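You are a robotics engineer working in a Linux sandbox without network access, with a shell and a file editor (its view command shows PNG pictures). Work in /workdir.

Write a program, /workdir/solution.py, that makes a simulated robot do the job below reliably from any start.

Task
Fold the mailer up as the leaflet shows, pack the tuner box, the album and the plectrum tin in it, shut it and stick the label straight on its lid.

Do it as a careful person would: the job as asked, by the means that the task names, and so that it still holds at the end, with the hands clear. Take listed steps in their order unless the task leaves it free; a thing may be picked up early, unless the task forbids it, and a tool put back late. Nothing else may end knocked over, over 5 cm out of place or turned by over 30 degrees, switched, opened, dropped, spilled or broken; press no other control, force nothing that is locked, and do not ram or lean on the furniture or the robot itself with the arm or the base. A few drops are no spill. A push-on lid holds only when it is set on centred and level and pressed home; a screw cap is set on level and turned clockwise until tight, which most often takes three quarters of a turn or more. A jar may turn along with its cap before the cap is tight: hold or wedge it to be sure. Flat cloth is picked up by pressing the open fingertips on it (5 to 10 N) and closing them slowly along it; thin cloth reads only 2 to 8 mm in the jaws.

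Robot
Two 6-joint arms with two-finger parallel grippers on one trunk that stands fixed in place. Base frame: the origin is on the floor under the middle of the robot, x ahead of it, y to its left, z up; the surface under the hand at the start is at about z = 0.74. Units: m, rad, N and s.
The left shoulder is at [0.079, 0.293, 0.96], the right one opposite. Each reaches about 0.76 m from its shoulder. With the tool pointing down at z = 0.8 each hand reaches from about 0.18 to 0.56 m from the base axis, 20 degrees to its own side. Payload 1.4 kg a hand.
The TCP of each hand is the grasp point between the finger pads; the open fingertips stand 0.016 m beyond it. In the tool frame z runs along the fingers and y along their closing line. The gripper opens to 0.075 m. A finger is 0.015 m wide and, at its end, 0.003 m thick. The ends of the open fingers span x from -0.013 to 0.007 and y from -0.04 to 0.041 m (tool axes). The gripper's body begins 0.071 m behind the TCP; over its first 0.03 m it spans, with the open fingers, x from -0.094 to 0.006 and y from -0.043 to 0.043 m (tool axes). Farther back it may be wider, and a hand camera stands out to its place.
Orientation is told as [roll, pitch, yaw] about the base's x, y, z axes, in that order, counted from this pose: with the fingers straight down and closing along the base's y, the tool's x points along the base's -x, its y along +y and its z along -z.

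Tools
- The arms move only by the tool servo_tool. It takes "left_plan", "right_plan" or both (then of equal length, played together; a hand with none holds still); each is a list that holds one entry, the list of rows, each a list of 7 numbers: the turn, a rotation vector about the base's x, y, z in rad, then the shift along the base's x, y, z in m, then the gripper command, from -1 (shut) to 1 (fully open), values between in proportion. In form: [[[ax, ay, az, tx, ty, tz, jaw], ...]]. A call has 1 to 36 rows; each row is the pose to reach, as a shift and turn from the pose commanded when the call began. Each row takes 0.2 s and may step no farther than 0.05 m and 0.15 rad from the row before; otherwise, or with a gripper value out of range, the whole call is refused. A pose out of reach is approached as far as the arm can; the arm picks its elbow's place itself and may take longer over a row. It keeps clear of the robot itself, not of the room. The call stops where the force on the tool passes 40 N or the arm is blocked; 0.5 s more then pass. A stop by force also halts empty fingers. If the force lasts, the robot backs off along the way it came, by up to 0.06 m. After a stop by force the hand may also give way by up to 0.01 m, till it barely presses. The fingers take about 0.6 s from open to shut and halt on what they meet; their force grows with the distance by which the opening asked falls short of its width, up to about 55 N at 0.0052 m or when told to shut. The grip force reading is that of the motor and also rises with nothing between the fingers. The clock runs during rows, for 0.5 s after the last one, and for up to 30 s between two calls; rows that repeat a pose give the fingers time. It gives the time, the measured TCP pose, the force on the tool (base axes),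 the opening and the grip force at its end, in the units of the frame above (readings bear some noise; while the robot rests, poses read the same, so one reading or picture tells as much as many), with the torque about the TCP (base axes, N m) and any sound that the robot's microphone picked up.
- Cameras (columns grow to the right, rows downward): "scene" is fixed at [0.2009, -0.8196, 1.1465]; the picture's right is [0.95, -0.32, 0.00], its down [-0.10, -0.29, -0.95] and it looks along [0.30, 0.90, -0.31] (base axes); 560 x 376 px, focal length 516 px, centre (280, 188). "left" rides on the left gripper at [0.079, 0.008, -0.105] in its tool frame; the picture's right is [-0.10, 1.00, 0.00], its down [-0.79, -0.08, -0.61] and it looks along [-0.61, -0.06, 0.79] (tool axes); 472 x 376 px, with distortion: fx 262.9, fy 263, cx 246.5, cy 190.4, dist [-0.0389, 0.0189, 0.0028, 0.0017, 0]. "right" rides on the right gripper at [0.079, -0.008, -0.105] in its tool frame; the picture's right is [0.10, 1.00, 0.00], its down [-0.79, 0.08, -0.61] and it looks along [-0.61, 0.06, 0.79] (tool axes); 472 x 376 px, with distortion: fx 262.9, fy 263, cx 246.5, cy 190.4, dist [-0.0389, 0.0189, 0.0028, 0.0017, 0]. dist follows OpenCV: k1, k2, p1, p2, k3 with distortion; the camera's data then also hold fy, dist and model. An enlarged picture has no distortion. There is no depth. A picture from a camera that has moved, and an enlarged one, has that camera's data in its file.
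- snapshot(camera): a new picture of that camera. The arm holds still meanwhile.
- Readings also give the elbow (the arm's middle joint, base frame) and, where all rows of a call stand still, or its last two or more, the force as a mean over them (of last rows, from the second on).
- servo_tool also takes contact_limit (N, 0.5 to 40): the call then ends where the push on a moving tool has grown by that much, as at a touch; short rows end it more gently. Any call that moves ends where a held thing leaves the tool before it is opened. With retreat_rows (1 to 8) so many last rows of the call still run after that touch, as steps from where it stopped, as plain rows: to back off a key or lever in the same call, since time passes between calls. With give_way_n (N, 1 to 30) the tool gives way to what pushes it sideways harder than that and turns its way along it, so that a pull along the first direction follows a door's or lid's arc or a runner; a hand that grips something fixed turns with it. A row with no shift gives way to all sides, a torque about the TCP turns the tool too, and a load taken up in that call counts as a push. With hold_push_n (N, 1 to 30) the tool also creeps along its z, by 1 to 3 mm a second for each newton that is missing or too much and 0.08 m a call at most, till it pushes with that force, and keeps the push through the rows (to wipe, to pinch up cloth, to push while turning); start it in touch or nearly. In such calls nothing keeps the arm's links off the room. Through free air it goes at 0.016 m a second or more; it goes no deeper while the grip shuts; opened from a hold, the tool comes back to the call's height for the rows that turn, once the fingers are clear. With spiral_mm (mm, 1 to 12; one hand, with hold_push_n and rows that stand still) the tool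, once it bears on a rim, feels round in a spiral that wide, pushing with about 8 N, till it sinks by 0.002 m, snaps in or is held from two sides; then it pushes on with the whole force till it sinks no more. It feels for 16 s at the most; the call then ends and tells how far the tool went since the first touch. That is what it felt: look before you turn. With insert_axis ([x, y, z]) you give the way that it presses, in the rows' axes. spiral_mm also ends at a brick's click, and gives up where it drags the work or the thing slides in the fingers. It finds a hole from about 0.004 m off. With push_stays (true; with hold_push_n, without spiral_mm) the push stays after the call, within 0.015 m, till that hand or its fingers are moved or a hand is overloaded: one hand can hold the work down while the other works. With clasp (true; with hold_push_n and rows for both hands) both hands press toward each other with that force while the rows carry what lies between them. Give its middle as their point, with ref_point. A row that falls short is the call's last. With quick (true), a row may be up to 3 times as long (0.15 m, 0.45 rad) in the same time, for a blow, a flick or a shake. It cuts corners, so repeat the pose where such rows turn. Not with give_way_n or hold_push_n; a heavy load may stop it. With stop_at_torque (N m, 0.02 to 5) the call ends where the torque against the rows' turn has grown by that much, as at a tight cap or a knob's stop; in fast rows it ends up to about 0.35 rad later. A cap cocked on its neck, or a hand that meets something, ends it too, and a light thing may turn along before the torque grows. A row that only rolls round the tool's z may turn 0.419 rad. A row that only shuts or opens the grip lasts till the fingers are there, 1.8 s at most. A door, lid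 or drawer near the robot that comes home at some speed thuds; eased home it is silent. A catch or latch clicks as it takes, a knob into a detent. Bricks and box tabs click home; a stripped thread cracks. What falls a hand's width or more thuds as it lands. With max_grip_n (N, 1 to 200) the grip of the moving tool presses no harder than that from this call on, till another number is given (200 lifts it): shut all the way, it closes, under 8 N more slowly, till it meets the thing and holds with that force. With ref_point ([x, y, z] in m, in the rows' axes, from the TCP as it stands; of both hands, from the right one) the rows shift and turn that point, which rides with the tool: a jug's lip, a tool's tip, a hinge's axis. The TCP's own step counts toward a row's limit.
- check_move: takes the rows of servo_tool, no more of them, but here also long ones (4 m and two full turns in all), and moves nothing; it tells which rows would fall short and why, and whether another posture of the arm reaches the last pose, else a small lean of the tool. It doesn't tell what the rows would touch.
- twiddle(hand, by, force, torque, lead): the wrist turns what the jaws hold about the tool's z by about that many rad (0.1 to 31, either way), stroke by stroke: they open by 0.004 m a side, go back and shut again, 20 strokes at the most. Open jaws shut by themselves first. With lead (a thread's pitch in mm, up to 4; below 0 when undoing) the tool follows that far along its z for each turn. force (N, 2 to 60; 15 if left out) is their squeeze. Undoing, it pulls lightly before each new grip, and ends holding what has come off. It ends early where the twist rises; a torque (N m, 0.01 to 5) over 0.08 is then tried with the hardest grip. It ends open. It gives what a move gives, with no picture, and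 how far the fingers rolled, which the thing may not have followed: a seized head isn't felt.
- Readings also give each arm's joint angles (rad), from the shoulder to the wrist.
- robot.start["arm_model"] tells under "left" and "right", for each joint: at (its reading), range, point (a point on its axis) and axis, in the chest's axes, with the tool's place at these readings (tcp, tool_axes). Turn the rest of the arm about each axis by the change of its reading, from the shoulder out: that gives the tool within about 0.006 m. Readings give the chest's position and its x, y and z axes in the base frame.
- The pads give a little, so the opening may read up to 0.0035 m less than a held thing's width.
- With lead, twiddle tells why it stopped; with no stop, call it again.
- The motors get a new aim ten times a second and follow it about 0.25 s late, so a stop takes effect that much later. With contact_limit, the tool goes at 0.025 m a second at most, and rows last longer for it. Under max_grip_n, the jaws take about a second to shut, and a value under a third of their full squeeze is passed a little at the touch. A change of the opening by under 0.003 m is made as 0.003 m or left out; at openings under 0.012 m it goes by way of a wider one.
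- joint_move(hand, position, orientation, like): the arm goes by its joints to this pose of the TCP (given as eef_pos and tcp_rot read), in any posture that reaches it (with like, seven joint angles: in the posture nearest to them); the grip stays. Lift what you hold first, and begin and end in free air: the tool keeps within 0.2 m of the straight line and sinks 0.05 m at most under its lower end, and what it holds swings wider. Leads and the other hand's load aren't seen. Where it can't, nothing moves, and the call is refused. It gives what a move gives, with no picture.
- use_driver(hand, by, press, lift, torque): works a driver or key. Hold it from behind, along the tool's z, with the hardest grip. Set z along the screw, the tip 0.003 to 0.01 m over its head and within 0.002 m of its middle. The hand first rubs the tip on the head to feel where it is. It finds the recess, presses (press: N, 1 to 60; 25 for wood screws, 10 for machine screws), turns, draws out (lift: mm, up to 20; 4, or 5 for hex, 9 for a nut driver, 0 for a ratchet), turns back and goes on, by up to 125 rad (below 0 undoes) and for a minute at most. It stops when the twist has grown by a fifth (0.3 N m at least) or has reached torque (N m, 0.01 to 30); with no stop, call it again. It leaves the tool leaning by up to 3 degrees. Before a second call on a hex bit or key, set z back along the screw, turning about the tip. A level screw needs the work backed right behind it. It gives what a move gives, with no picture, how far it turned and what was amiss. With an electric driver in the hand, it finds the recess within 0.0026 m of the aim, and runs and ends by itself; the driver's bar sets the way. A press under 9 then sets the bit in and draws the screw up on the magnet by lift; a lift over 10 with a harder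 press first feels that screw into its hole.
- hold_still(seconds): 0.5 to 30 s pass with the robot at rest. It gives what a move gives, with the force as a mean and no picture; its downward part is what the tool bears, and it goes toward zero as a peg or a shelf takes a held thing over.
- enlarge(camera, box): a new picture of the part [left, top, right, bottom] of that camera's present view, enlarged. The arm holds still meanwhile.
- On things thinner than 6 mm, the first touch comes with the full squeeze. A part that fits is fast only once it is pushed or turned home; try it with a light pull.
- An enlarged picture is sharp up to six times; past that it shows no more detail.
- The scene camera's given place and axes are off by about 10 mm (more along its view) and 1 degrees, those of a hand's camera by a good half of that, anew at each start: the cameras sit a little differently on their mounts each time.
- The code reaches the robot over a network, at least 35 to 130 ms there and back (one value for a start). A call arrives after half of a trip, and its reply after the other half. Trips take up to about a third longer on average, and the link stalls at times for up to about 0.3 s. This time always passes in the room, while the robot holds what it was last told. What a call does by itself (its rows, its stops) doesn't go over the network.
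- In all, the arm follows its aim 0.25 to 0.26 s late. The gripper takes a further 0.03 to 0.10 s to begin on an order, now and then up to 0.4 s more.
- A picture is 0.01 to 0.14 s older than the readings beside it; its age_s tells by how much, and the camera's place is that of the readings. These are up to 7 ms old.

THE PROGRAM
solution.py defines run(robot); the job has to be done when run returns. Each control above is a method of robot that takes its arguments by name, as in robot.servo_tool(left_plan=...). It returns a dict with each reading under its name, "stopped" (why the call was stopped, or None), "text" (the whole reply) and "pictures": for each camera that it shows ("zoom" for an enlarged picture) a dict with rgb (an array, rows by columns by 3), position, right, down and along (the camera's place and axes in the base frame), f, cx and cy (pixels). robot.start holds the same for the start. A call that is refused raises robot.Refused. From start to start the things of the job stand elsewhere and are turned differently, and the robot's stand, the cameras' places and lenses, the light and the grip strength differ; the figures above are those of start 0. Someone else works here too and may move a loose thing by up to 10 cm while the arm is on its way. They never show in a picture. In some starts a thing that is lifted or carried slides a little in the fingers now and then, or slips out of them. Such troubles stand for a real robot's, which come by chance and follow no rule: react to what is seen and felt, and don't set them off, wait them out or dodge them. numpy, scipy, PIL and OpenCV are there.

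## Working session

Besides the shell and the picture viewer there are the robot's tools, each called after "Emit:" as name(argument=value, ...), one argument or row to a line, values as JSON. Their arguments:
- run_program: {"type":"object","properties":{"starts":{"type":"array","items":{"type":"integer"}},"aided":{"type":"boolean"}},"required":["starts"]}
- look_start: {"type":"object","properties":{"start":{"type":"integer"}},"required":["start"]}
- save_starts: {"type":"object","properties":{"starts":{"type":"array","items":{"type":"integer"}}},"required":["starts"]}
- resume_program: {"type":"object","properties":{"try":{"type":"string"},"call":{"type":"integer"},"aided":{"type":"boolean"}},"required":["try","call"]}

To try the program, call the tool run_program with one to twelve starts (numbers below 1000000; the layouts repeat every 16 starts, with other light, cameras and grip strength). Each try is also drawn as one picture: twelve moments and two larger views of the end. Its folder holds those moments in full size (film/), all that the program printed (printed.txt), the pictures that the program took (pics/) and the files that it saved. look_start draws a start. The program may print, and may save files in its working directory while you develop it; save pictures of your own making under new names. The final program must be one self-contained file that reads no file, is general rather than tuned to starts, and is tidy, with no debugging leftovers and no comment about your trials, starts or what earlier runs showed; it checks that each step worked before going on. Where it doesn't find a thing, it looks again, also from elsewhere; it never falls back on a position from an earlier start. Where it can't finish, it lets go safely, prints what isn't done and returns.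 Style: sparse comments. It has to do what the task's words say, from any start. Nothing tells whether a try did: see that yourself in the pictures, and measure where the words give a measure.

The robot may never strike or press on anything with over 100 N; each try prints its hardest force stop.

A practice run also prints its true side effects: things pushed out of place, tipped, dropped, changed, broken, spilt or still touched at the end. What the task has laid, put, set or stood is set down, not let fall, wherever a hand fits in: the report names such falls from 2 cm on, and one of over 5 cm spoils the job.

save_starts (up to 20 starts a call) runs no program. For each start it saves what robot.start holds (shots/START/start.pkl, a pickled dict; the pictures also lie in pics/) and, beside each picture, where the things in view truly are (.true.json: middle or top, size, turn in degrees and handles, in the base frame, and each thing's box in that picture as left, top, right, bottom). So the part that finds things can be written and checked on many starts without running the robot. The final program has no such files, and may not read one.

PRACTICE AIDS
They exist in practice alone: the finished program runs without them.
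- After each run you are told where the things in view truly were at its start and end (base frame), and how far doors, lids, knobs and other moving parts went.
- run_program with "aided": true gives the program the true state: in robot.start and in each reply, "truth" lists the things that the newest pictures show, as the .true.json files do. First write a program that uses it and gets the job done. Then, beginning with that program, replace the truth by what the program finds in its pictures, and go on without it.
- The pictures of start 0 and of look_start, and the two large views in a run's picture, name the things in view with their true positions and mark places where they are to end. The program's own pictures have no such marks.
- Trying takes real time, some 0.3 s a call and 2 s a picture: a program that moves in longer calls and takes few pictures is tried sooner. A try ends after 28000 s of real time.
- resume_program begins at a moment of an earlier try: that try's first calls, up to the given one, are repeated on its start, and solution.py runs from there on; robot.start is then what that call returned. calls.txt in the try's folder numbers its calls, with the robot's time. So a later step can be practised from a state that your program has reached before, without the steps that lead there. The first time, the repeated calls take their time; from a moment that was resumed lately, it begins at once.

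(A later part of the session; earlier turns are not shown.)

```bash
cd /workdir; cat srcs; wc -l src/*.py; cat mk.sh; cat src/job.py
```

```text
src/base.py src/motion.py src/vision.py src/fit.py src/plan.py src/things.py src/world.py src/hands.py src/folds.py src/table.py src/label.py src/job.py src/main.py src/dev.py
    91 src/base.py
   195 src/dev.py
   115 src/fit.py
   272 src/folds.py
   142 src/hands.py
   403 src/job.py
   124 src/label.py
    13 src/main.py
   241 src/motion.py
   201 src/plan.py
   229 src/table.py
   200 src/things.py
   300 src/vision.py
   172 src/world.py
  2698 total
#!/bin/bash
# mk.sh exp.py [runs/NNN_startS/name.state]
cd /workdir; cat $(cat srcs) $1 > solution.py
if [ -n "$2" ]; then python3 -c "
import base64,zlib,pickle,sys
d=open('$2','rb').read(); print('STATE=',repr(base64.b64encode(zlib.compress(d)).decode())); print('resume at call',pickle.loads(d)['n'],file=sys.stderr)" >> solution.py; fi
python3 -m py_compile /workdir/solution.py


class Job(Label):
    """The steps of the job. Each begins and ends with the hands clear, so that it can be done over."""

    def expect(self, **angles):
        self.angles.update(radians(**angles))

    def lock(self, **angles):
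        self.expect(**angles)
        self.locked |= set(angles)

    def finish(self, *arms):
        self.park(*arms)
        self.look(0.012, **self.loose)

    def open_off(self, arm, opening=0.03, back=0.06):
        self.move({arm: [Way(push=NO_PUSH), Way(), Way()] * bool(arm.push.any()) + [Way(opening=opening)]}, hold=2)
        arm.lever = np.zeros(3)
        self.move({arm: Way(shift(arm.goal, -back * arm.goal[:3, 2]))})

    def steady(self, holder, *plans):
        """Takes the front wall and stands it upright; holds the mailer down by it if the other hand has plans."""
        plan = self.steady_plan(holder, np.vstack([NOTHING] + [p.swept() for p in plans]))
        self.approach(plan)
        self.follow(plan, (1, 2))
        self.move({holder: Way()}, hold=3)
        require(holder.width > 0.0008, "the front wall was missed")
        before = self.frame("front")
        if "front" in self.locked:
            holder.lever = holder.goal[:3, :3].T @ (0.04 * self.way(1, 0) + 0.06 * Z)
        else:
            self.expect(front=FRONT)
        self.move({holder: Way(self.frame("front") @ inv(before) @ holder.goal, push=-STEADY * Z * bool(plans), speed=0.008)})
        if plans:
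            holder.rest()
            self.move({holder: Way()})

    def take_station(self, edge=0.0):
        """Slides the mailer by its front wall to where it is handiest."""
        goal = self.best_station(self.edge - edge)
        distance, angle = gap(self.M, goal)
        if distance < 0.016 and angle < 5 * D:
            return
        arm = self.right if self.M[1, 3] < 0.04 else self.left
        self.steady(arm)
        for _ in range(3):
            self.move({arm: Way(goal @ inv(self.M) @ arm.goal, speed=0.012)})
            self.M = goal
            self.look(0.016)
            distance, angle = gap(self.M, goal)
            if distance < 0.009 and angle < 3 * D:
                break
        self.open_off(arm)
        self.park(arm)
        self.look(front=(66, 99))

    def prise_front(self):
        """Lifts the front wall's edge off the table; the left hand stays on the mailer."""
        L, R = self.left, self.right
        prise = self.prise_plan(R, "front", (-0.129, -0.06), (-1, 0), 33)
        swept = np.vstack([prise.swept(), self.front_plan(R, 12).swept(slice(0, 11))])
        for _ in range(4):
            if self.degrees("front") < 5.5:
                self.take_edge(prise)
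            hold = self.plan_hold(L, [(0.03, 0.02), (0.03, 0.05)], self.things(front=90 * D), swept, self.way(-1, 0) * 5)
            self.hold(hold)
            if self.degrees("front") < 5.5:
                self.move({R: Way(push=self.way(1, 0) * 12 - 26 * Z), L: Way(push=self.way(-1, 0) * 5 - HOLD * Z)})
                self.move({R: Way()}, hold=2, max_grip_n=18)
                for way in self.roll_edge(prise):
                    if R.width > 0.05:
                        self.move({R: way})
                        self.move({R: Way()}, max_grip_n=25)
                self.work(R, [Way(push=-HOLD * Z)])
                self.leave_edge(R)
                self.look(0.004, front=(0, 30))
            if self.degrees("front") >= 5.5:
                return hold
            self.let_up(hold)
        raise Failed("the front wall stays flat")

    def raise_front(self):
        L, R = self.left, self.right
        self.loose = dict(front=(0, 105), fear_l=(-24, 9), fear_r=(-24, 9))
        if self.degrees("front") > 76:
            return
        hold = self.prise_front()
        plan = self.front_plan(R, self.degrees("front"), self.occupied(L))
        poses = self.approach(plan)
        self.land(R, poses[1])
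        T = shift(poses[2], self.way(1, 0) * 0.002)
        T[2, 3] = R.at[2, 3] - 0.002
        self.move({R: Way(T, speed=0.004)})
        self.follow(plan, range(2, 11), 0.006)
        self.move({R: Way()}, hold=3)
        require(R.width > 0.0008, "the front wall was missed")
        self.let_up(hold)
        self.park(L)
        self.follow(plan, range(11, 16), 0.005)
        self.robot.hold_still(seconds=20)
        self.follow(plan, (14, 13, 12, 11))
        self.open_off(R)
        self.expect(front=87)
        self.finish(R)
        require(self.degrees("front") > 70, "the front wall doesn't stand")

    def lift_wing(self, plan):
        """Tips the mailer by its front wall, so that a fingertip gets under the lid's wing."""
        L, R = self.left, self.right
        poses = self.approach(plan)
        self.land(L, poses[1])
        down = R.goal
        self.move({R: Way(turn(self.way(1, 0), down[:3, 3], 1.5 * D) @ turn(self.way(0, 1), self.spot(0.316, 0), 7 * D) @ down, speed=0.01)})
        T = poses[2].copy()
        T[2, 3] = L.at[2, 3] - 0.001
        self.move({L: Way(T, speed=0.005)})
        self.move({R: Way(down, speed=0.01)})
        self.open_off(R, 0.02)

    def raise_back(self):
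        L, R = self.left, self.right
        self.loose = dict(back=(0, 105), lid=(-15, 24), wing_l=(-24, 24), bear_l=(-24, 9), bear_r=(-24, 9))
        if self.degrees("back") > 45:
            return
        self.take_station(0.05)
        plan = self.back_plan(L)
        swing = np.vstack([self.things(back=a * D) for a in (10, 45, 70, 90, 104)])
        hold = self.plan_hold(R, [(-0.01, 0.0), (-0.02, -0.015), (-0.028, -0.005)], swing, plan.swept(slice(0, 12)), self.way(1, 0) * 2)
        self.steady(R)
        self.lift_wing(plan)
        self.hold(hold, 15)
        before = self.M
        self.look(back=(0, 18), wing_l=(0, 30))
        plan.poses = [self.M @ inv(before) @ T for T in plan.poses]
        self.follow(plan, range(3, 11))
        self.move({L: Way()}, hold=3)
        require(L.width > 0.0008, "the lid's wing was missed")
        self.expect(back=105, wing_l=0)
        self.follow(plan, (11, 12))
        self.let_up(hold)
        self.park(R)
        self.follow(plan, range(13, 17))
        self.robot.hold_still(seconds=30)
        self.follow(plan, (15, 14, 13, 12, 17), 0.01, False)
        self.open_off(L, 0.06, 0.07)
        self.expect(back=87, lid=0)
        self.finish(L)
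        require(self.degrees("back") > 55, "the back wall doesn't stand")

    def fold_front_ears(self):
        self.loose = dict(front=(66, 96), fear_l=(-15, 111), fear_r=(-15, 111))
        self.take_station()
        arms = self.left, self.right
        first = self.front_ear_plan(self.left, self.front_ear_plan(self.right).swept(slice(2, 3)))
        plans = {self.left: first, self.right: self.front_ear_plan(self.right, first.swept(slice(6, 7)))}
        for a in arms:
            self.approach(plans[a])
            self.follow(plans[a], [1])
        self.move({a: Way(plans[a].poses[2], 0.0) for a in arms}, hold=3)
        require(all(a.width > 0.0008 for a in arms), "a front ear was missed")
        for a in arms:
            self.follow(plans[a], range(3, 10))
            self.robot.hold_still(seconds=4)
            self.follow(plans[a], (8, 7, 6))
        self.move({a: Way(opening=0.02) for a in arms}, hold=2)
        self.move({a: Way(shift(a.goal, -0.05 * a.goal[:3, 2])) for a in arms})
        self.expect(fear_l=88, fear_r=88)
        self.finish(*arms)
        require(min(self.degrees("fear_l"), self.degrees("fear_r")) > 70, "the front ears aren't in")

    def fold_back_ear(self, arm):
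        k, ear = arm.side, "bear_" + NAME[arm.side]
        self.loose = {"back": (51, 99), ear: (-15, 120)}
        if self.degrees(ear) > 78:
            return
        self.take_station()
        plan = self.back_ear_plan(arm)
        hold = self.plan_hold(self.other(arm), [(0.0, -k * 0.03), (0.0, -k * 0.05), (0.01, -k * 0.065)], self.things(), plan.swept(), self.way(0, k))
        self.approach(plan)
        self.hold(hold, 16)
        n = len(plan.Q)
        self.follow(plan, range(1, n))
        self.robot.hold_still(seconds=4)
        self.follow(plan, range(n - 2, max(n - 8, 0), -1), loaded=False)
        self.move({arm: Way(shift(arm.goal, -0.06 * arm.goal[:3, 2]))})
        self.expect(**{ear: 90})
        self.let_up(hold)
        self.finish(hold.arm, arm)
        require(self.degrees(ear) > 72, "a back ear isn't in")

    def stand_back(self, plan):
        arm = plan.arm
        self.approach(plan)
        self.follow(plan, (1, 2))
        self.move({arm: Way()}, hold=3)
        require(arm.width > 0.0008, "the lid's wing was missed")
        self.follow(plan, (3, 4))
        self.robot.hold_still(seconds=15)
        self.follow(plan, (5, 6))
        self.expect(back=87)

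    def get_under(self, plan):
        """Tips the mailer to get a finger under a side wall; moves the plan by as much as the mailer slid."""
        arm, k = plan.arm, plan.arm.side
        holder = self.other(arm)
        down, was = holder.goal, holder.at
        tip = turn(self.way(k, 0), self.spot(0, -k * 0.108), 4.5 * D) @ turn(self.way(0, 1), self.spot(0.0665, 0), 4 * D)
        self.follow(plan, [1])
        self.move({holder: [Way(push=NO_PUSH), Way(tip @ down, speed=0.004)]})
        self.follow(plan, [2], 0.005)
        self.move({holder: [Way(down, speed=0.004), Way(push=-STEADY * Z)], arm: Way(plan.poses[3], push=plan.aims[3].push, speed=0.004)})
        slid = shift(turn(Z, was[:3, 3], logr(holder.at[:3, :3] @ was[:3, :3].T)[2]), (holder.at - was)[:3, 3] * [1, 1, 0])
        plan.poses, self.M = [slid @ T for T in plan.poses], slid @ self.M

    def crimp_side(self, plan, clicks):
        """Squeezes the inner wall flat, then strokes and wrings it down until its tabs click; gives the wall's place."""
        arm, between_pads = plan.arm, [0, 0, -0.025]
        self.follow(plan, [-3], 0.005)
        self.follow(plan, [-2], 0.005, max_grip_n=200)
        self.move({arm: Way()}, hold=4)
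        for _ in range(3):
            if arm.width > 0.012:  # the tabs drag on the floor
                self.move({arm: Way(shift(arm.goal, 0.004 * Z), speed=0.002)}, hold=3)
        require(0.005 < arm.width < 0.014, "a side wall was missed")
        self.move({arm: Way()}, hold=2, max_grip_n=14)
        self.move({arm: [Way(push=-10 * Z), Way(plan.poses[-1], speed=0.002)]})
        self.move({arm: Way(push=NO_PUSH)})
        arm.rest()
        T, wall = arm.goal, app(arm.at, between_pads)
        self.move({arm: Way(opening=0.02)}, hold=1, max_grip_n=200)
        for angle in (10, 13, 16, 18):
            if self.clicks == clicks:
                self.move({arm: Way(opening=0.0)}, hold=4)
                self.move({arm: Way(turn(self.way(arm.side, 0), app(T, between_pads), angle * D) @ T, push=-10 * Z, speed=0.003)}, hold=2)
                wall = app(arm.at, between_pads)
                self.move({arm: [Way(push=NO_PUSH), Way(opening=0.02), Way(), Way(), Way(), Way(T)]})
        require(self.clicks > clicks, "a side wall didn't click home")
        return wall

    def press_top(self, arm, wall):
        """Presses the shut fingertips on top of a side wall, so that its tabs go fully home."""
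        top = pose(arm.goal[:3, :3], [*(wall - 0.0025 * self.way(0, arm.side))[:2], TABLE + 0.066])
        self.move({arm: [Way(opening=0.026), Way(), Way(shift(top, 0.012 * Z), speed=0.015), Way(opening=0.0)]}, hold=2)
        self.land(arm, top)
        self.move({arm: Way(push=-27 * Z)}, hold=2, again=0)
        self.lift_off(arm, shift(top, 0.04 * Z))

    def fold_side(self, arm):
        holder, n = self.other(arm), NAME[arm.side]
        outer, top, inner = "outer_" + n, "top_" + n, "inner_" + n
        self.loose = {outer: (0, 93), top: (0, 102), inner: (0, 111)}
        self.take_station()
        begun = self.degrees(outer) > 30
        plan = self.side_plan(arm, begun)
        if "back" in self.locked:
            self.steady(holder, plan)
        else:
            self.loose.update(back=(51, 99), lid=(-15, 24))
            upright = self.upright_plan(arm)
            self.steady(holder, plan, upright)
            self.stand_back(upright)
        self.approach(plan)
        clicks = self.clicks
        if not begun:
            self.get_under(plan)
        self.follow(plan, range(1 if begun else 3, len(plan.Q) - 3), 0.005)
        self.expect(**{outer: 90, top: 77, inner: 101})
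        self.press_top(arm, self.crimp_side(plan, clicks))
        self.lock(front=89, back=89.5, **{outer: 89.6, top: 88, inner: 91.5, "fear_" + n: 89.6, "bear_" + n: 89.6})
        self.open_off(holder)
        self.finish(holder, arm)

    def fold_tuck(self, arm):
        holder = self.other(arm)
        self.loose = dict(lid=(-24, 15), tuck=(0, 111))
        if self.degrees("tuck") > 50:
            return
        self.take_station()
        self.steady(holder, self.tuck_plan(arm))
        plan = self.tuck_plan(arm)
        self.approach(plan)
        self.follow(plan, (1, 2))
        self.move({arm: Way()}, hold=3)
        require(arm.width > 0.0008, "the tuck flap was missed")
        self.follow(plan, range(3, 9))
        self.robot.hold_still(seconds=5)
        self.follow(plan, (7, 6, 5, 9, 10))
        self.expect(tuck=66)
        self.park(arm)
        self.open_off(holder)
        self.finish(holder)
        require(self.degrees("tuck") > 50, "the tuck flap doesn't stay folded")

    def crimp_tuck(self, arm):
        self.loose = dict(lid=(-15, 24), tuck=(48, 111))
        plan = self.crimp_plan(arm)
        self.approach(plan)
        self.follow(plan, range(1, 7), 0.005)
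        self.robot.hold_still(seconds=3)
        self.follow(plan, (7, 8))
        self.expect(tuck=83)
        self.finish(arm)
        require(self.degrees("tuck") > 72, "the tuck flap doesn't stay folded")

    def fold_wing(self, arm):
        wing, holder = "wing_" + NAME[arm.side], self.other(arm)
        self.loose = {"lid": (-24, 24), wing: (-9, 129)}
        self.take_station()
        self.steady(holder, self.wing_plan(arm))
        plan = self.wing_plan(arm)
        self.approach(plan)
        self.follow(plan, range(1, 13), 0.006)
        self.robot.hold_still(seconds=3)
        self.follow(plan, [13])
        self.expect(**{wing: 95})
        self.park(arm)
        self.open_off(holder)
        self.finish(holder)
        require(self.degrees(wing) > 78, "a wing of the lid doesn't stay folded")

    def back_up(self, plan):
        """Sets the fingertips against the foot of the back wall, so that the mailer can't slide away."""
        arm, u = plan.arm, self.way(1, 0)
        _, down, near = self.approach(plan)
        self.land(arm, down)
        self.move({arm: Way(push=-2 * Z - 1.5 * u)})
        for _ in range(4):
            short = (near - arm.at)[:3, 3] @ u
            if short < -0.001:
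                self.move({arm: Way(shift(arm.goal, short * u), speed=0.003)})
        self.move({arm: Way(push=-10 * Z - 2.5 * u)})

    def close_lid(self):
        self.loose = dict(lid=(-12, 96), tuck=(51, 111))
        if self.degrees("lid") < 75:
            self.take_station()
            pairs = []
            for arm in (self.left, self.right):
                stop = self.stop_plan(self.other(arm))
                plan = self.close_plan(arm, stop.swept(slice(1, 2)))
                pairs.append((plan, self.stop_plan(stop.arm, plan.swept())))
            plan, stop = min(pairs, key=lambda p: p[0].cost + p[1].cost)
            arm = plan.arm
            self.back_up(stop)
            self.approach(plan)
            for k in range(1, len(plan.Q)):
                self.move({arm: Way(plan.poses[k], plan.aims[k].opening, plan.aims[k].push, 0.005)})
            self.lift_off(arm, shift(arm.goal, 0.06 * Z))
            self.expect(lid=90, tuck=90)
            self.park(arm)
            self.let_up(stop)
            self.finish(stop.arm)
            require(self.degrees("lid") > 75, "the lid isn't shut")
        depth = self.dab(self.left, [(-0.05, 0.0)], 0.0, 12)
        self.expect(lid=90, tuck=89)
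        self.finish(self.left)
        require(depth < 0.006 and self.degrees("lid") > 77, "the lid isn't shut")
        self.lock(lid=90.8, tuck=88.7, wing_l=92, wing_r=92)
        self.look()

    def let_go(self):
        """Sets down what is carried, opens both hands and takes them away."""
        for arm in self.arms.values():
            if np.abs(arm.q - PARK).max() < 0.2 or self.peeled and arm is self.right:
                continue
            arm.lever = np.zeros(3)
            self.move({arm: Way(push=NO_PUSH)})
            arm.rest(False)
            if arm is self.carrier:
                self.land(arm, pose(arm.goal[:3, :3], [*arm.goal[:2, 3], TABLE + 0.006]))
            self.move({arm: Way(opening=min(max(arm.width + 0.02, 0.03), 0.075))}, hold=2, max_grip_n=200)
            self.move({arm: Way(shift(arm.goal, 0.02 * Z - 0.04 * arm.goal[:3, 2]))})
        self.carrier = None
        self.park(self.left, *[self.right] * (not self.peeled))

    def attempt(self, step, *args):
        """Does a step, and does it over where it fails; gives the trouble that remains."""
        trouble = None
        for _ in range(4):
            try:
                if trouble:
                    self.let_go()
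                    if self.M is not None:
                        self.look(0.024, **self.loose)
                self.loose = {}
                return step(*args)
            except (Failed, self.robot.Refused) as e:
                trouble = e
        return trouble

    def steps(self):
        L, R = self.left, self.right
        return [("find the blank", self.survey), ("find the things", self.overview), ("make room", self.make_room),
                ("raise the front wall", self.raise_front), ("raise the back wall", self.raise_back),
                ("fold the front ears in", self.fold_front_ears),
                ("fold the left back ear in", self.fold_back_ear, L), ("fold the right back ear in", self.fold_back_ear, R),
                ("lock the left side", self.fold_side, L), ("lock the right side", self.fold_side, R),
                ("pack the tuner box", self.pack, "tuner box", -0.042, 0.0), ("pack the album", self.pack, "album", -0.036, 0.018),
                ("pack the plectrum tin", self.pack, "plectrum tin", 0.046, 0.0),
                ("fold the tuck flap", self.fold_tuck, L), ("crease the tuck flap", self.crimp_tuck, L),
                ("fold the left wing", self.fold_wing, L), ("fold the right wing", self.fold_wing, R),
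                ("shut the lid", self.close_lid), ("stick the label on", self.stick_label), ("smooth the label", self.smooth_label)]
```

```bash
cd /workdir; cat src/table.py; cat src/main.py; cat src/dev.py; cat ed.py
```

```text
STATION = np.array([0.365, 0.008, -4 * D])  # where the mailer suits both arms best
GRIP = 25.0  # N on the things to be packed
DRAG = 10.0  # N with which each hand presses on the blank to slide it


def placed(x):
    return pose(rv(Z * x[2]), [x[0], x[1], TABLE])


class Table(Folds):
    """Finding the things on the table and moving them about."""

    def overview(self):
        """Finds the things to be packed and the label, and maps the free table."""
        self.edge = self.corners()[:, 0].min() - 0.01
        views = []
        for arm, point, way in ((self.left, (0.68, 0.06), (0.7, -0.25)), (self.left, (0.5, 0.33), (0.3, 0)), (self.left, (0.3, 0.3), (0.1, 0)),
                                (self.right, (0.68, -0.06), (0.7, 0.25)), (self.right, (0.44, -0.31), (0.25, 0))):
            self.watch(arm, [*point, TABLE], [*way, -1], 0.4)
            views.append(self.picture(arm.name))
        views.append(self.picture("scene"))
        for name in ITEMS:
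            self.seek_item(name, views)
        self.seek_label(views)
        self.bare = bare_table(views) | covered([item.corners() for item in self.items.values()], 0.015) | covered(flat_outlines(self.M), 0.009)
        self.bare &= ~covered([self.fixed], 0.012)

    def search(self, find, views, spots):
        """What find makes of these pictures, or else of new ones taken of these spots."""
        found = find(views) if views else None
        for spot in spots:
            if found is not None:
                break
            arm = self.left if spot[1] > -0.03 else self.right
            self.watch(arm, [*spot[:2], TABLE], [0.3, 0, -1], 0.33)
            found = find([self.picture(arm.name), self.picture("scene")])
        return found

    def seek_item(self, name, views=()):
        last = [self.items.pop(name).T[:2, 3]] if name in self.items else []
        spots = last + [(0.33, 0.25), (0.55, 0.2), (0.45, 0.45), (0.35, 0.0), (0.45, -0.3)]
        item = self.search(lambda v: find_item(v, name, GRID[..., 0] > self.edge), views, spots)
        require(item, "the %s was not found" % name)
        self.items[name] = item

    def seek_label(self, views=()):
        last = [] if self.label is None else [self.label[:2, 3]]
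        label = self.search(find_label, views, last + [(0.5, -0.25), (0.5, -0.42), (0.5, 0.3)])
        require(label is not None, "the label was not found")
        self.label = label
        feeder = Block(self.label @ pose(np.eye(3), [0.026, 0, -FEEDER[2]]), FEEDER)
        self.fixed = np.vstack([feeder.points(), Block(self.label, [*LABEL, 0.001]).points()])

    def best_station(self, edge):
        """The handiest place for the mailer that is clear of the feeder and the leaflet and behind that edge."""
        room = cv2.distanceTransform((self.bare | (GRID[..., 0] < 0.35)).astype(np.uint8), cv2.DIST_L2, 5) * CELL
        rim = each(frames(np.eye(4), self.angles)[RIM_PANEL[RIM_CUT]], RIM_AT[RIM_CUT])
        rim = rim[rim[:, 2] < 0.03]

        def cost(x):
            P = app(placed(x), rim)
            near = np.maximum(0.02 - room[tuple((cells(P) // 16)[:, ::-1].T)], 0)
            return np.sum(((x - STATION) / [0.015, 0.025, 7 * D]) ** 2) + np.sum((near / 0.012) ** 2) + (max(edge - P[:, 0].min(), 0) / 0.004) ** 2
        return placed(min((STATION + np.subtract(k, (7, 4, 4)) * [0.007, 0.01, 3 * D] for k in np.ndindex(16, 9, 9)), key=cost))

    def make_room(self):
        """Sets aside what lies where the blank and the hands are to go, and slides the blank into place."""
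        stations = self.best_station(self.edge), self.best_station(self.edge - 0.05), placed(STATION)
        outlines = [P for M in stations for t in (0, 0.33, 0.67, 1) for P in flat_outlines(blend(self.M, M, t))[::1 if t else 99]]
        needed = covered(outlines, 0.02) | covered([P for M in stations for P in flat_outlines(M)], 0.05)
        for name in sorted(ITEMS, key=lambda n: -self.items[n].T[1, 3]):
            if (covered([self.items[name].corners()]) & needed).any():
                self.set_aside(name, *self.fetch(name))
        self.drag_to(stations[0])

    def grip_plan(self, arm, name):
        item, choices = self.items[name], []
        things, opening = self.things([name]), min(item.size[1] + 0.026, 0.075)
        reach = item.T[:3, 3] - arm.chain.point[0]
        for s in (-1, 1):
            along, across = s * item.T[:3, 0], s * item.T[:3, 1]
            leans = [(Y, -across, 9), (Y, 0.0, 15), (Z, -Z * np.cos(0.33) - along * np.sin(0.33), 6)]
            offset = -np.sign(along @ reach) * ramp(np.linalg.norm(reach[:2]), (0.5, 0.6), (0, item.size[0] / 2 - 0.018))
            down = Aim(item.T[:3, 3] + offset * along + 0.002 * Z, leans=leans, opening=opening, things=things, other=self.occupied(self.other(arm)))
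            choices.append([Aim(down.at + 0.05 * Z, leans=leans, opening=opening, things=things), down])
        return self.plan(arm, choices, 10)

    def draw_near(self, arm, name):
        """Drags an item that lies too far out for a good grip toward the shoulder."""
        item = self.items[name]
        top, inward = item.T[:3, 3] + item.size[2] * Z, unit((arm.chain.point[0] - item.T[:3, 3]) * [1, 1, 0])
        aims = [Aim(p, leans=[(Z, -Z, 2)], push=push, things=self.things([name]))
                for p, push in ((top + 0.04 * Z, NO_PUSH), (top, -6 * Z), (top + 0.06 * inward, 3 * inward - 6 * Z))]
        plan = self.plan(arm, [aims], 4)
        self.hold(plan, 6)
        self.follow(plan, [2], 0.005)
        self.lift_off(arm, shift(arm.at, 0.05 * Z))
        item.T = shift(item.T, 0.06 * inward)
        self.seek_item(name)

    def find_near(self, name, view):
        item = self.items[name]
        return find_item([view], name, covered([item.corners()], 0.04), item.T[2, 3] - TABLE)

    def fetch(self, name):
        """Takes an item across its width; gives the arm and the item's pose in the hand."""
        for _ in range(5):
            item = self.items[name]
            arm = self.left if item.T[1, 3] > -0.1 else self.right
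            plan = self.grip_plan(arm, name)
            if plan.costs[1] > 35 and np.linalg.norm((item.T[:3, 3] - arm.chain.point[0])[:2]) > 0.56:
                self.draw_near(arm, name)
                continue
            self.travel(arm, plan.Q[0], plan.aims[0].opening)
            self.settle(arm, tol=0.002, tries=2)
            seen = self.find_near(name, self.picture(arm.name))
            if seen is None:
                self.seek_item(name)
                continue
            self.items[name], error = seen, seen.T[:3, 3] - item.T[:3, 3]
            twist = (yaw_of(seen.T) - yaw_of(item.T) + np.pi / 2) % np.pi - np.pi / 2
            if np.linalg.norm(error) > 0.015 or abs(twist) > 0.2:
                continue
            above, down = [shift(turn(Z, item.T[:3, 3], twist) @ T, error) for T in plan.poses]
            self.move({arm: Way(above)})
            self.land(arm, down)
            self.move({arm: Way(shift(arm.goal, 0.002 * Z))})
            self.move({arm: Way(opening=0.0)}, hold=6, max_grip_n=GRIP)
            if abs(arm.width - item.size[1]) < 0.007:
                across = unit(arm.at[:3, 1] * [-1, -1, 0])
                middle = seen.T[:3, 3] + across * (across @ (arm.at[:3, 3] - seen.T[:3, 3]))
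                del self.items[name]
                self.carrier = arm
                return arm, inv(arm.at) @ pose(np.c_[np.cross(across, Z), across, Z], middle)
            self.move({arm: [Way(opening=0.075), Way(), Way(), Way(above)]}, max_grip_n=200)
            self.seek_item(name)
        raise Failed("the %s could not be picked up" % name)

    def put_plan(self, arm, held, width, T, offsets, firm, up=Z):
        """How to set a held thing down at T, by way of a row of offsets."""
        leans, things = [(held[:3, 0], T[:3, 0], firm), (held[:3, 2], up, 40)], self.things()
        aims = [Aim(T[:3, 3] + d, held[:3, 3], leans, width + 0.01, things=things, other=self.occupied(self.other(arm))) for d in (*offsets, 0)]
        return self.plan(arm, [aims], 2)

    def put(self, name, held, plan):
        """Carries an item along a plan, sets it down and sees where it lies."""
        arm, width = plan.arm, ITEMS[name][1]
        for leg in (lambda: self.move({arm: Way(shift(arm.goal, 0.04 * Z), speed=0.015)}),
                    lambda: self.travel(arm, plan.Q[0], 0.0, 0.035),
                    lambda: self.move({arm: [Way(T, speed=0.02) for T in plan.poses[:2]]}),
                    lambda: self.move({arm: [Way(T, speed=0.008) for T in (*plan.poses[1:-1], shift(plan.poses[-1], 0.012 * Z))]})):
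            last = Block(arm.at @ held, ITEMS[name])
            leg()
            if arm.width < width - 0.008:
                self.carrier, self.items[name] = None, last
                self.move({arm: Way(shift(arm.goal, 0.03 * Z), width + 0.01)}, max_grip_n=200)
                return self.seek_item(name)
        self.land(arm, plan.poses[-1])
        self.move({arm: Way(opening=width + 0.01)}, hold=2, max_grip_n=200)
        T = plan.poses[-1] @ held
        self.carrier, self.items[name] = None, Block(pose(rv(Z * yaw_of(T)), T[:3, 3]), ITEMS[name])
        self.move({arm: [Way(T, speed=0.012) for T in plan.poses[-2:0:-1]]})
        self.items[name] = self.find_near(name, self.picture(arm.name)) or self.items[name]

    def set_aside(self, name, arm, held):
        here = (arm.at @ held)[:3, 3]
        taken = covered([item.corners() for item in self.items.values()] + flat_outlines(self.M) + flat_outlines(placed(STATION)), 0.075)
        free = cv2.erode((self.bare & (GRID[..., 0] > self.edge)).astype(np.uint8), np.ones((31, 31), np.uint8)).astype(bool) & ~taken
        reach = np.linalg.norm(GRID - arm.chain.point[0][:2], axis=-1)
        cost = np.linalg.norm(GRID - here[:2], axis=-1) + 3 * np.abs(reach - np.clip(reach, 0.26, 0.45)) + 3 * np.maximum(0.39 - arm.side * GRID[..., 1], 0) + ~free
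        spot = np.r_[GRID[np.unravel_index(cost.argmin(), cost.shape)], TABLE]
        inward = yaw_of(np.c_[arm.chain.point[0] - spot])
        plan = self.put_plan(arm, held, ITEMS[name][1], placed([*spot[:2], inward]), [0.05 * Z, 0.04 * Z], 2)
        self.put(name, held, plan)

    def drag_to(self, goal):
        """Slides the flat blank with the fingertips of both hands."""
        arms = self.left, self.right
        for _ in range(5):
            distance, angle = gap(self.M, goal)
            if distance < 0.011 and angle < 3.5 * D:
                return
            plans = {}
            for a in arms:
                leans, points = [(Z, unit([0.1, -0.25 * a.side, -1]), 2)], [app(blend(self.M, goal, t), [0.01, 0.135 * a.side, THICK]) for t in (0, 0.5, 1)]
                aims = [Aim(p, leans=leans, push=-DRAG * Z, things=self.things()) for p in points]
                plans[a] = self.plan(a, [[Aim(points[0] + 0.03 * Z, leans=leans, things=self.things())] + aims], 4)
            for a in arms:
                self.travel(a, plans[a].Q[0], 0.0)
                self.land(a, plans[a].poses[1])
            pull = {a: 0.45 * DRAG * (p.aims[3].at - p.aims[1].at) / max(np.linalg.norm(p.aims[3].at - p.aims[1].at), 0.008) for a, p in plans.items()}
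            self.move({a: [Way(push=-DRAG * Z), Way(push=pull[a] - DRAG * Z), *[Way(T, speed=0.006) for T in p.poses[2:]]] for a, p in plans.items()})
            for _ in range(3):
                short = {a: (p.poses[3] - a.at)[:3, 3] * [1, 1, 0] for a, p in plans.items()}
                if max(map(np.linalg.norm, short.values())) > 0.004:
                    self.move({a: Way(shift(a.goal, 0.8 * d), speed=0.004) for a, d in short.items()})
            self.move({a: Way(push=-DRAG * Z) for a in arms})
            self.move({a: [Way(pose(a.goal[:3, :3], a.at[:3, 3]), push=NO_PUSH), Way(shift(a.at, 0.05 * Z))] for a in arms})
            self.M = goal
            self.park(*arms)
            self.look(0.024)
        raise Failed("the blank could not be slid into place")

    def packed(self, name):
        """Whether an item lies in the mailer, clear of where the lid's flaps come down."""
        u, v, _ = app(inv(self.M), self.items[name].corners()).T
        return np.abs(v).max() < 0.09 and -0.052 < u.min() and u.max() < 0.068

    def pack(self, name, v, level):
        """Lays an item in the mailer at v, on what lies there up to that level."""
        if name not in self.items:
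            self.seek_item(name)
        for _ in range(5):
            if self.packed(name):
                self.park(self.left, self.right)
                self.look()
                return
            arm, held = self.fetch(name)
            T = self.M @ pose(rv(Z * arm.side * np.pi / 2), [-0.002, v, THICK + level])
            over, low = [(z - level) * Z - ahead * self.way(1, 0) for z, ahead in ((0.085, 0.015), (0.05, 0.012))]
            # The hand leans away from the upright lid, which its wrist would meet.
            plan = self.put_plan(arm, held, ITEMS[name][1], T, [over + self.way(0, 1) * (0.2 * arm.side - v), over, low], 25, self.way(-0.12, 0, 1))
            if max(plan.costs[:-1]) > 15 or plan.costs[-1] > 90:
                self.set_aside(name, arm, held)
            else:
                self.put(name, held, plan)
        raise Failed("the %s is not packed" % name)


def run(robot):
    job = Job(robot)
    steps = job.steps()
    for k, (_, step, *args) in enumerate(steps):
        trouble = job.attempt(step, *args)
        if trouble:
            job.peeled = False
            job.attempt(job.let_go)
            print("Stopped because %s. Not done: %s." % (trouble, ", ".join(s[0] for s in steps[k:])))
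            return
    print("The mailer is packed, shut and labelled.")


import pickle, base64, zlib, copy
np.set_printoptions(suppress=True,linewidth=200)
_f=[]
def log(*a):
    if not _f: _f.append(open('log.txt','w'))
    _f[0].write(' '.join(map(str,a))+'\n'); _f[0].flush()
SHORT={'front wall':'front','back wall':'back','lid':'lid','tuck flap':'tuck'}
for _s in ('left','right'):
    for _a,_b in (('outer wall','outer'),('wall top','top'),('inner wall','inner'),('front ear','fear'),('back ear','bear'),('lid wing','wing'),('wing','wing')):
        SHORT[_s+' '+_a]=_b+'_'+_s[0]
def tangles(truth):
    d={SHORT.get(t['name'][7:],t['name'][7:]):t['now'] for t in truth or [] if 'now' in t}; n={t['name']:t for t in truth or []}
    if 'back' not in d and 'lid' in d and 'mailer' in n:
        p=app(inv(truthM(truth)),n['mailer lid']['centre']); d['back']=round(np.arctan2(p[2]-MID,p[0]-0.0665)/D-d['lid']*0.507,1)
    return d
def truthM(t):
    t={x['name']:x for x in t}; m=t['mailer']
    return pose(rv(Z*(m['yaw']+90)*D),[*m['centre'][:2],0.74])
class Tap:
    def __init__(s,robot,n=0): s.r=robot; s.n=n; s.start=robot.start; s.Refused=robot.Refused; s.truth=robot.start.get('truth'); s.b=None; s.keep=True; s.time=0
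    def __getattr__(s,k):
        f=getattr(s.r,k)
        def g(**kw):
            r=f(**kw); s.n+=1
            s.truth=r.get('truth',s.truth); s.time=r.get('time_s',s.time)
            if r.get('stopped'): log('  !! call',s.n,'stopped:',str(r['stopped'])[:150])
            for l in r['text'].split('\n'):
                if any(w in l.lower() for w in('sound','heard','click','thud','out of reach','leant')) and k!='check_move': log('  !! call',s.n,l[:200])
            if r.get('pictures') and s.keep and k in('snapshot','enlarge'):
                pickle.dump(dict(n=s.n,kw=kw,pic=next(iter(r['pictures'].values())),truth=r.get('truth'),state=state_of(s.b) if s.b else None),open('shot%04d.pkl'%s.n,'wb'))
            return r
        return g
def plain(o):
    if isinstance(o,View): return ('View',{k:(v.name if k=='arm' and v else v) for k,v in o.__dict__.items() if k not in('rgb','im','yellow','blocked')})
    if isinstance(o,dict) and any(isinstance(v,View) for v in o.values()): return ('Views',{k:plain(v)[1] for k,v in o.items()})
    if isinstance(o,dict) and any(isinstance(v,Block) for v in o.values()): return ('Blocks',{k:v.__dict__ for k,v in o.items()})
    return o
def state_of(b):
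    d={k:plain(v) for k,v in b.__dict__.items() if k not in('robot','arms','left','right','reply','sights','carrier')}
    d['reply']={k:v for k,v in b.reply.items() if k not in('pictures','truth')}
    d['arms']={h:dict(a.__dict__,chain=a.chain.__dict__) for h,a in b.arms.items()}
    d['n']=getattr(b.robot,'n',0)
    return copy.deepcopy(d)
def restore(d,robot=None,cls=None):
    cls=cls or globals().get('Job',World)
    b=cls.__new__(cls); b.clicks=0; b.loose={}; b.locked=set(); b.carrier=None; b.peeled=False; b.pinches=0; b.__dict__.update(d); b.arms={}
    for h,x in d['arms'].items():
        a=Arm.__new__(Arm); a.lever=np.zeros(3); a.__dict__.update(x); a.chain=Chain.__new__(Chain); a.chain.__dict__.update(x['chain']); b.arms[h]=a
    b.left,b.right=b.arms['left'],b.arms['right']
    for k,v in d.items():
        if isinstance(v,tuple) and v and isinstance(v[0],str) and v[0]=='View':
            w=View.__new__(View); w.__dict__.update(v[1]); w.arm=b.arms.get(w.arm); setattr(b,k,w)
        if isinstance(v,tuple) and v and isinstance(v[0],str) and v[0]=='Views':
            o={}
            for n,x in v[1].items():
                w=o[n]=View.__new__(View); w.__dict__.update(x); w.arm=b.arms.get(w.arm)
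            setattr(b,k,o)
        if isinstance(v,tuple) and v and isinstance(v[0],str) and v[0]=='Blocks': setattr(b,k,{n:Block(**x) for n,x in v[1].items()})
    for n in PANELS: b.angles.setdefault(n,0.0)
    if robot is not None: b.robot=Tap(robot,d['n']); b.robot.b=b
    return b
def begin(robot):
    if 'STATE' in globals(): return restore(pickle.loads(zlib.decompress(base64.b64decode(STATE))),robot)
    t=Tap(robot); t.b=globals().get('Job',World)(t); return t.b
def save(b,name):
    pickle.dump(state_of(b),open(name+'.state','wb')); log('== saved',name,'call',b.robot.n,'t',b.robot.time)
def tshow(b,tag=''):
    t=b.robot.truth or []
    log('   ',b.robot.n,tag,changed(b),*[(x['centre'],x['yaw'],x['tilt']) for x in t if x['name']=='mailer'])
_last={}
def changed(b):
    t=tangles(b.robot.truth); d={k:v for k,v in t.items() if abs(v-_last.get(k,0))>0.9}; _last.update(d); return d
def mshow(b,a,tag=''):
    M=b.M; f=lambda T:(app(inv(M),T[:3,3])*1000).round(1)
    log(b.robot.n,tag,a.name[0],'goal',f(a.goal),'at',f(a.at),'rot',(M[:3,:3].T@logr(a.at[:3,:3]@a.goal[:3,:3].T)/D).round(1),'F',(M[:3,:3].T@a.force).round(1),'w',a.width,changed(b))
def zoom(b,P,w=0.2,tag=''):
    v=b.zoom('scene',[app(b.M,P)],w/3); tshow(b,tag); return v

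def gauge(b,truth=None):
    """ties truth to the robot's frame"""
    b.G=b.M@inv(truthM(truth or b.robot.truth)); cheat(b,b.robot.start.get('truth') or []); cheat(b)
def cheat(b,truth=None):
    truth=b.robot.truth if truth is None else truth
    for t in truth:
        T=b.G@pose(rv(Z*t.get('yaw',0)*D),[*t.get('centre',[0,0])[:2],TABLE])
        if t['name']=='mailer': b.M=b.G@truthM(truth)
        if t['name'] in('tuner box','album','plectrum tin'): b.items[t['name']]=Block(T,t['size'])
        if t['name']=='label' and not len(b.fixed):
            if (T[0,1]<0): T=T@pose(rv(Z*np.pi),[0,0,0])
            b.fixed=np.vstack([Block(T@pose(np.eye(3),[0,0.026,0]),[0.12,0.118,0.075]).points(),Block(T@pose(np.eye(3),[0,0,0.073]),[0.076,0.114,0.002]).points()]); b.label=T
    b.angles.update({k:v*D for k,v in tangles(truth).items()})
def peek(b,P=(0.02,0,0.07),w=0.75,tag=''):
    zoom(b,P,w,tag); cheat(b)

_send=Body.send; _t=[]
def boxpos(b):
    for t in b.robot.truth or []:
        if t['name']=='mailer' and hasattr(b,'G'):
            E=inv(b.M)@b.G@truthM(b.robot.truth); return {'box':[round(float(x),1) for x in (*E[:2,3]*1000,yaw_of(E)/D,t.get('tilt',0))]}
    return {}
def _traced(b,rows,**o):
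    r=_send(b,rows,**o)
    if not _t: _t.append(open('trace.txt','w'))
    if b.M is not None:
        f=lambda T:(app(inv(b.M),T[:3,3])*1000).round(1); g=lambda v:(b.M[:3,:3].T@v).round(1)
        for h in rows:
            a=b.arms[h]; print(b.robot.n,h[0],'goal',f(a.goal),'at',f(a.at),'cmd',f(a.cmd),'push',g(a.push),'F',g(a.force),'w',a.width,'q',(a.q/D).round(1),{k:v for k,v in tangles(b.robot.truth).items() if abs(v)>0.7}|boxpos(b),file=_t[0],flush=True)
    return r
Body.send=_traced

def steps(b,p,keys,tag,**o):
    for k in keys:
        ok=b.follow(p,k if isinstance(k,(list,range)) else [k],**o); mshow(b,p.arm,(tag,k))
        if not ok: raise Failed(tag)

_look=World.look; _seen={}
_pic=World.picture
def _picture(b,*a):
    v=_pic(b,*a); t=b.robot.truth if hasattr(b.robot,'n') else None
    if t: _seen.update(tangles(t)); _seen.update({'M':truthM(t)} if any(x['name']=='mailer' for x in t) else {})
    return v
World.picture=_picture
def _logged_look(b,*a,**k):
    _seen.clear(); M0=b.M; f=_look(b,*a,**k); e=''
    if 'M' in _seen and hasattr(b,'G'):
        T=b.G@_seen['M']; e=((f.M-T)[:2,3]*1000).round(1),round(logr(f.M[:3,:3]@T[:3,:3].T)[2]/D,1)
    log('  look',b.robot.n,len(f.views),'share %.2f'%f.share,'moved',(app(inv(M0),f.M[:3,3])[:2]*1000).round(),round(logr(f.M[:3,:3]@M0[:3,:3].T)[2]/D,1),'err',*e,
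        ' '.join('%s %d/%s(%.1f)'%(n,round(a/D),_seen.get(n),f.support[n]) for n,a in f.angles.items() if n in k or abs(a/D-_seen.get(n,a/D))>4))
    return f
World.look=_logged_look

def tcheck(b):
    """own estimates against the truth, in mm and degrees"""
    T={t['name']:t for t in (b.robot.start.get('truth') or [])}; T.update({t['name']:t for t in b.robot.truth or []}); o=[]
    for n,P in [(n,i.T) for n,i in b.items.items()]+[('label',b.label)]:
        if n in T and P is not None:
            t=b.G@pose(rv(Z*(T[n]['yaw']+90*(n=='label'))*D),T[n]['centre']); o.append('%s %s %.0f'%(n[:5],((P-t)[:2,3]*1000).round(),((yaw_of(P)-yaw_of(t))/D+90)%180-90))
    log('  check',*o)
def where(M): return '(%.3f %.3f %.0f)'%(M[0,3],M[1,3],yaw_of(M)/D)

# ---- whole-job logging
VERB=False
def DEV(*a):
    log('    ',*[round(x,2) if isinstance(x,float) else x for x in a])
_plan=Hands.plan
def _logged_plan(b,arm,choices,smooth):
    import sys
    p=_plan(b,arm,choices,smooth); who=sys._getframe(1).f_code.co_name
    if max(p.costs)>12 or VERB: log('    plan',who,arm.name[0],p.choice,np.round(p.costs).astype(int))
    return p
Hands.plan=_logged_plan
_route=route
def route(arm,*a):
    Q,least=_route(arm,*a)
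    if least<0.006: log('    route',arm.name[0],round(least,3))
    return Q,least
_sight=Hands.sight; _refine=Fit.refine; _fits=[]
def _logged_refine(f,*a,**k):
    _refine(f,*a,**k); _fits[:]=[f]
Fit.refine=_logged_refine
def _logged_sight(b,arm):
    M0=b.M; near=app(inv(M0),arm.at[:3,3])*[1,1,0]; S=_sight(b,arm); d=(app(S,near)-app(M0,near))*1000
    if _fits[0].share<0.55 or np.abs(d).max()>6 or VERB: log('    sight',b.robot.n,arm.name[0],round(_fits[0].share,2),d.round(1))
    return S
Hands.sight=_logged_sight
_init=Failed.__init__
def _failed(e,*a): log('  FAILED:',*a); Exception.__init__(e,*a)
Failed.__init__=_failed
_held=Label.see_held_label
def _logged_held(b,arm,root,sag):
    r=_held(b,arm,root,sag); E=inv(ROOT)@r[0]; log('    held label',(E[:3,3]*1000).round(1),(logr(E[:3,:3])/D).round(1),round(r[1],2),round(r[2],2)); return r
Label.see_held_label=_logged_held
def truth_line(b):
    t={x['name']:x for x in b.robot.truth or []}; o=[]
    if 'mailer' in t:
        T=truthM(b.robot.truth); o.append(where(T))
        for n in (*ITEMS,'label'):
            if n in t:
                p=app(inv(T),t[n]['centre'])*1000
                if np.abs(p[:2]).max()<130: o.append('%s %s %.0f/%s'%(n[:5],p.round().astype(int),(t[n]['yaw']-yaw_of(T)/D+90)%180-90,t[n].get('tilt')))
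    return ' '.join(o)
def drive(robot,last=99,tries=None):
    b=begin(robot); b.__dict__.setdefault('k',0); steps=b.steps()
    while b.k<min(len(steps),last+1):
        what,step,*args=steps[b.k]
        if tries==1:
            try: b.loose={}; trouble=step(*args)
            except Failed as e: trouble=e
        else: trouble=b.attempt(step,*args)
        if b.k==0 and robot.start.get('truth'): b.G=b.M@inv(truthM(robot.start['truth']))
        if trouble: log('STOPPED at',b.k,what,trouble); print('STOPPED at',b.k,what,trouble); b.picture('scene'); return b
        b.k+=1; pickle.dump(state_of(b),open('s%02d.state'%b.k,'wb')); log('== %d %s | call %d t %.0f |'%(b.k,what,b.robot.n,b.robot.time),truth_line(b))
    print('DONE',b.k); return b
def sub(f,a,b,n=1):
    f='/workdir/src/'+f+'.py'; s=open(f).read(); assert a in s,(f,a); open(f,'w').write(s.replace(a,b) if n==0 else s.replace(a,b,n))
def swap(f,start,end,new):
    f='/workdir/src/'+f+'.py'; s=open(f).read(); a=s.index(start); b=s.index(end,a+1) if end else len(s); open(f,'w').write(s[:a]+new+s[b:])
```

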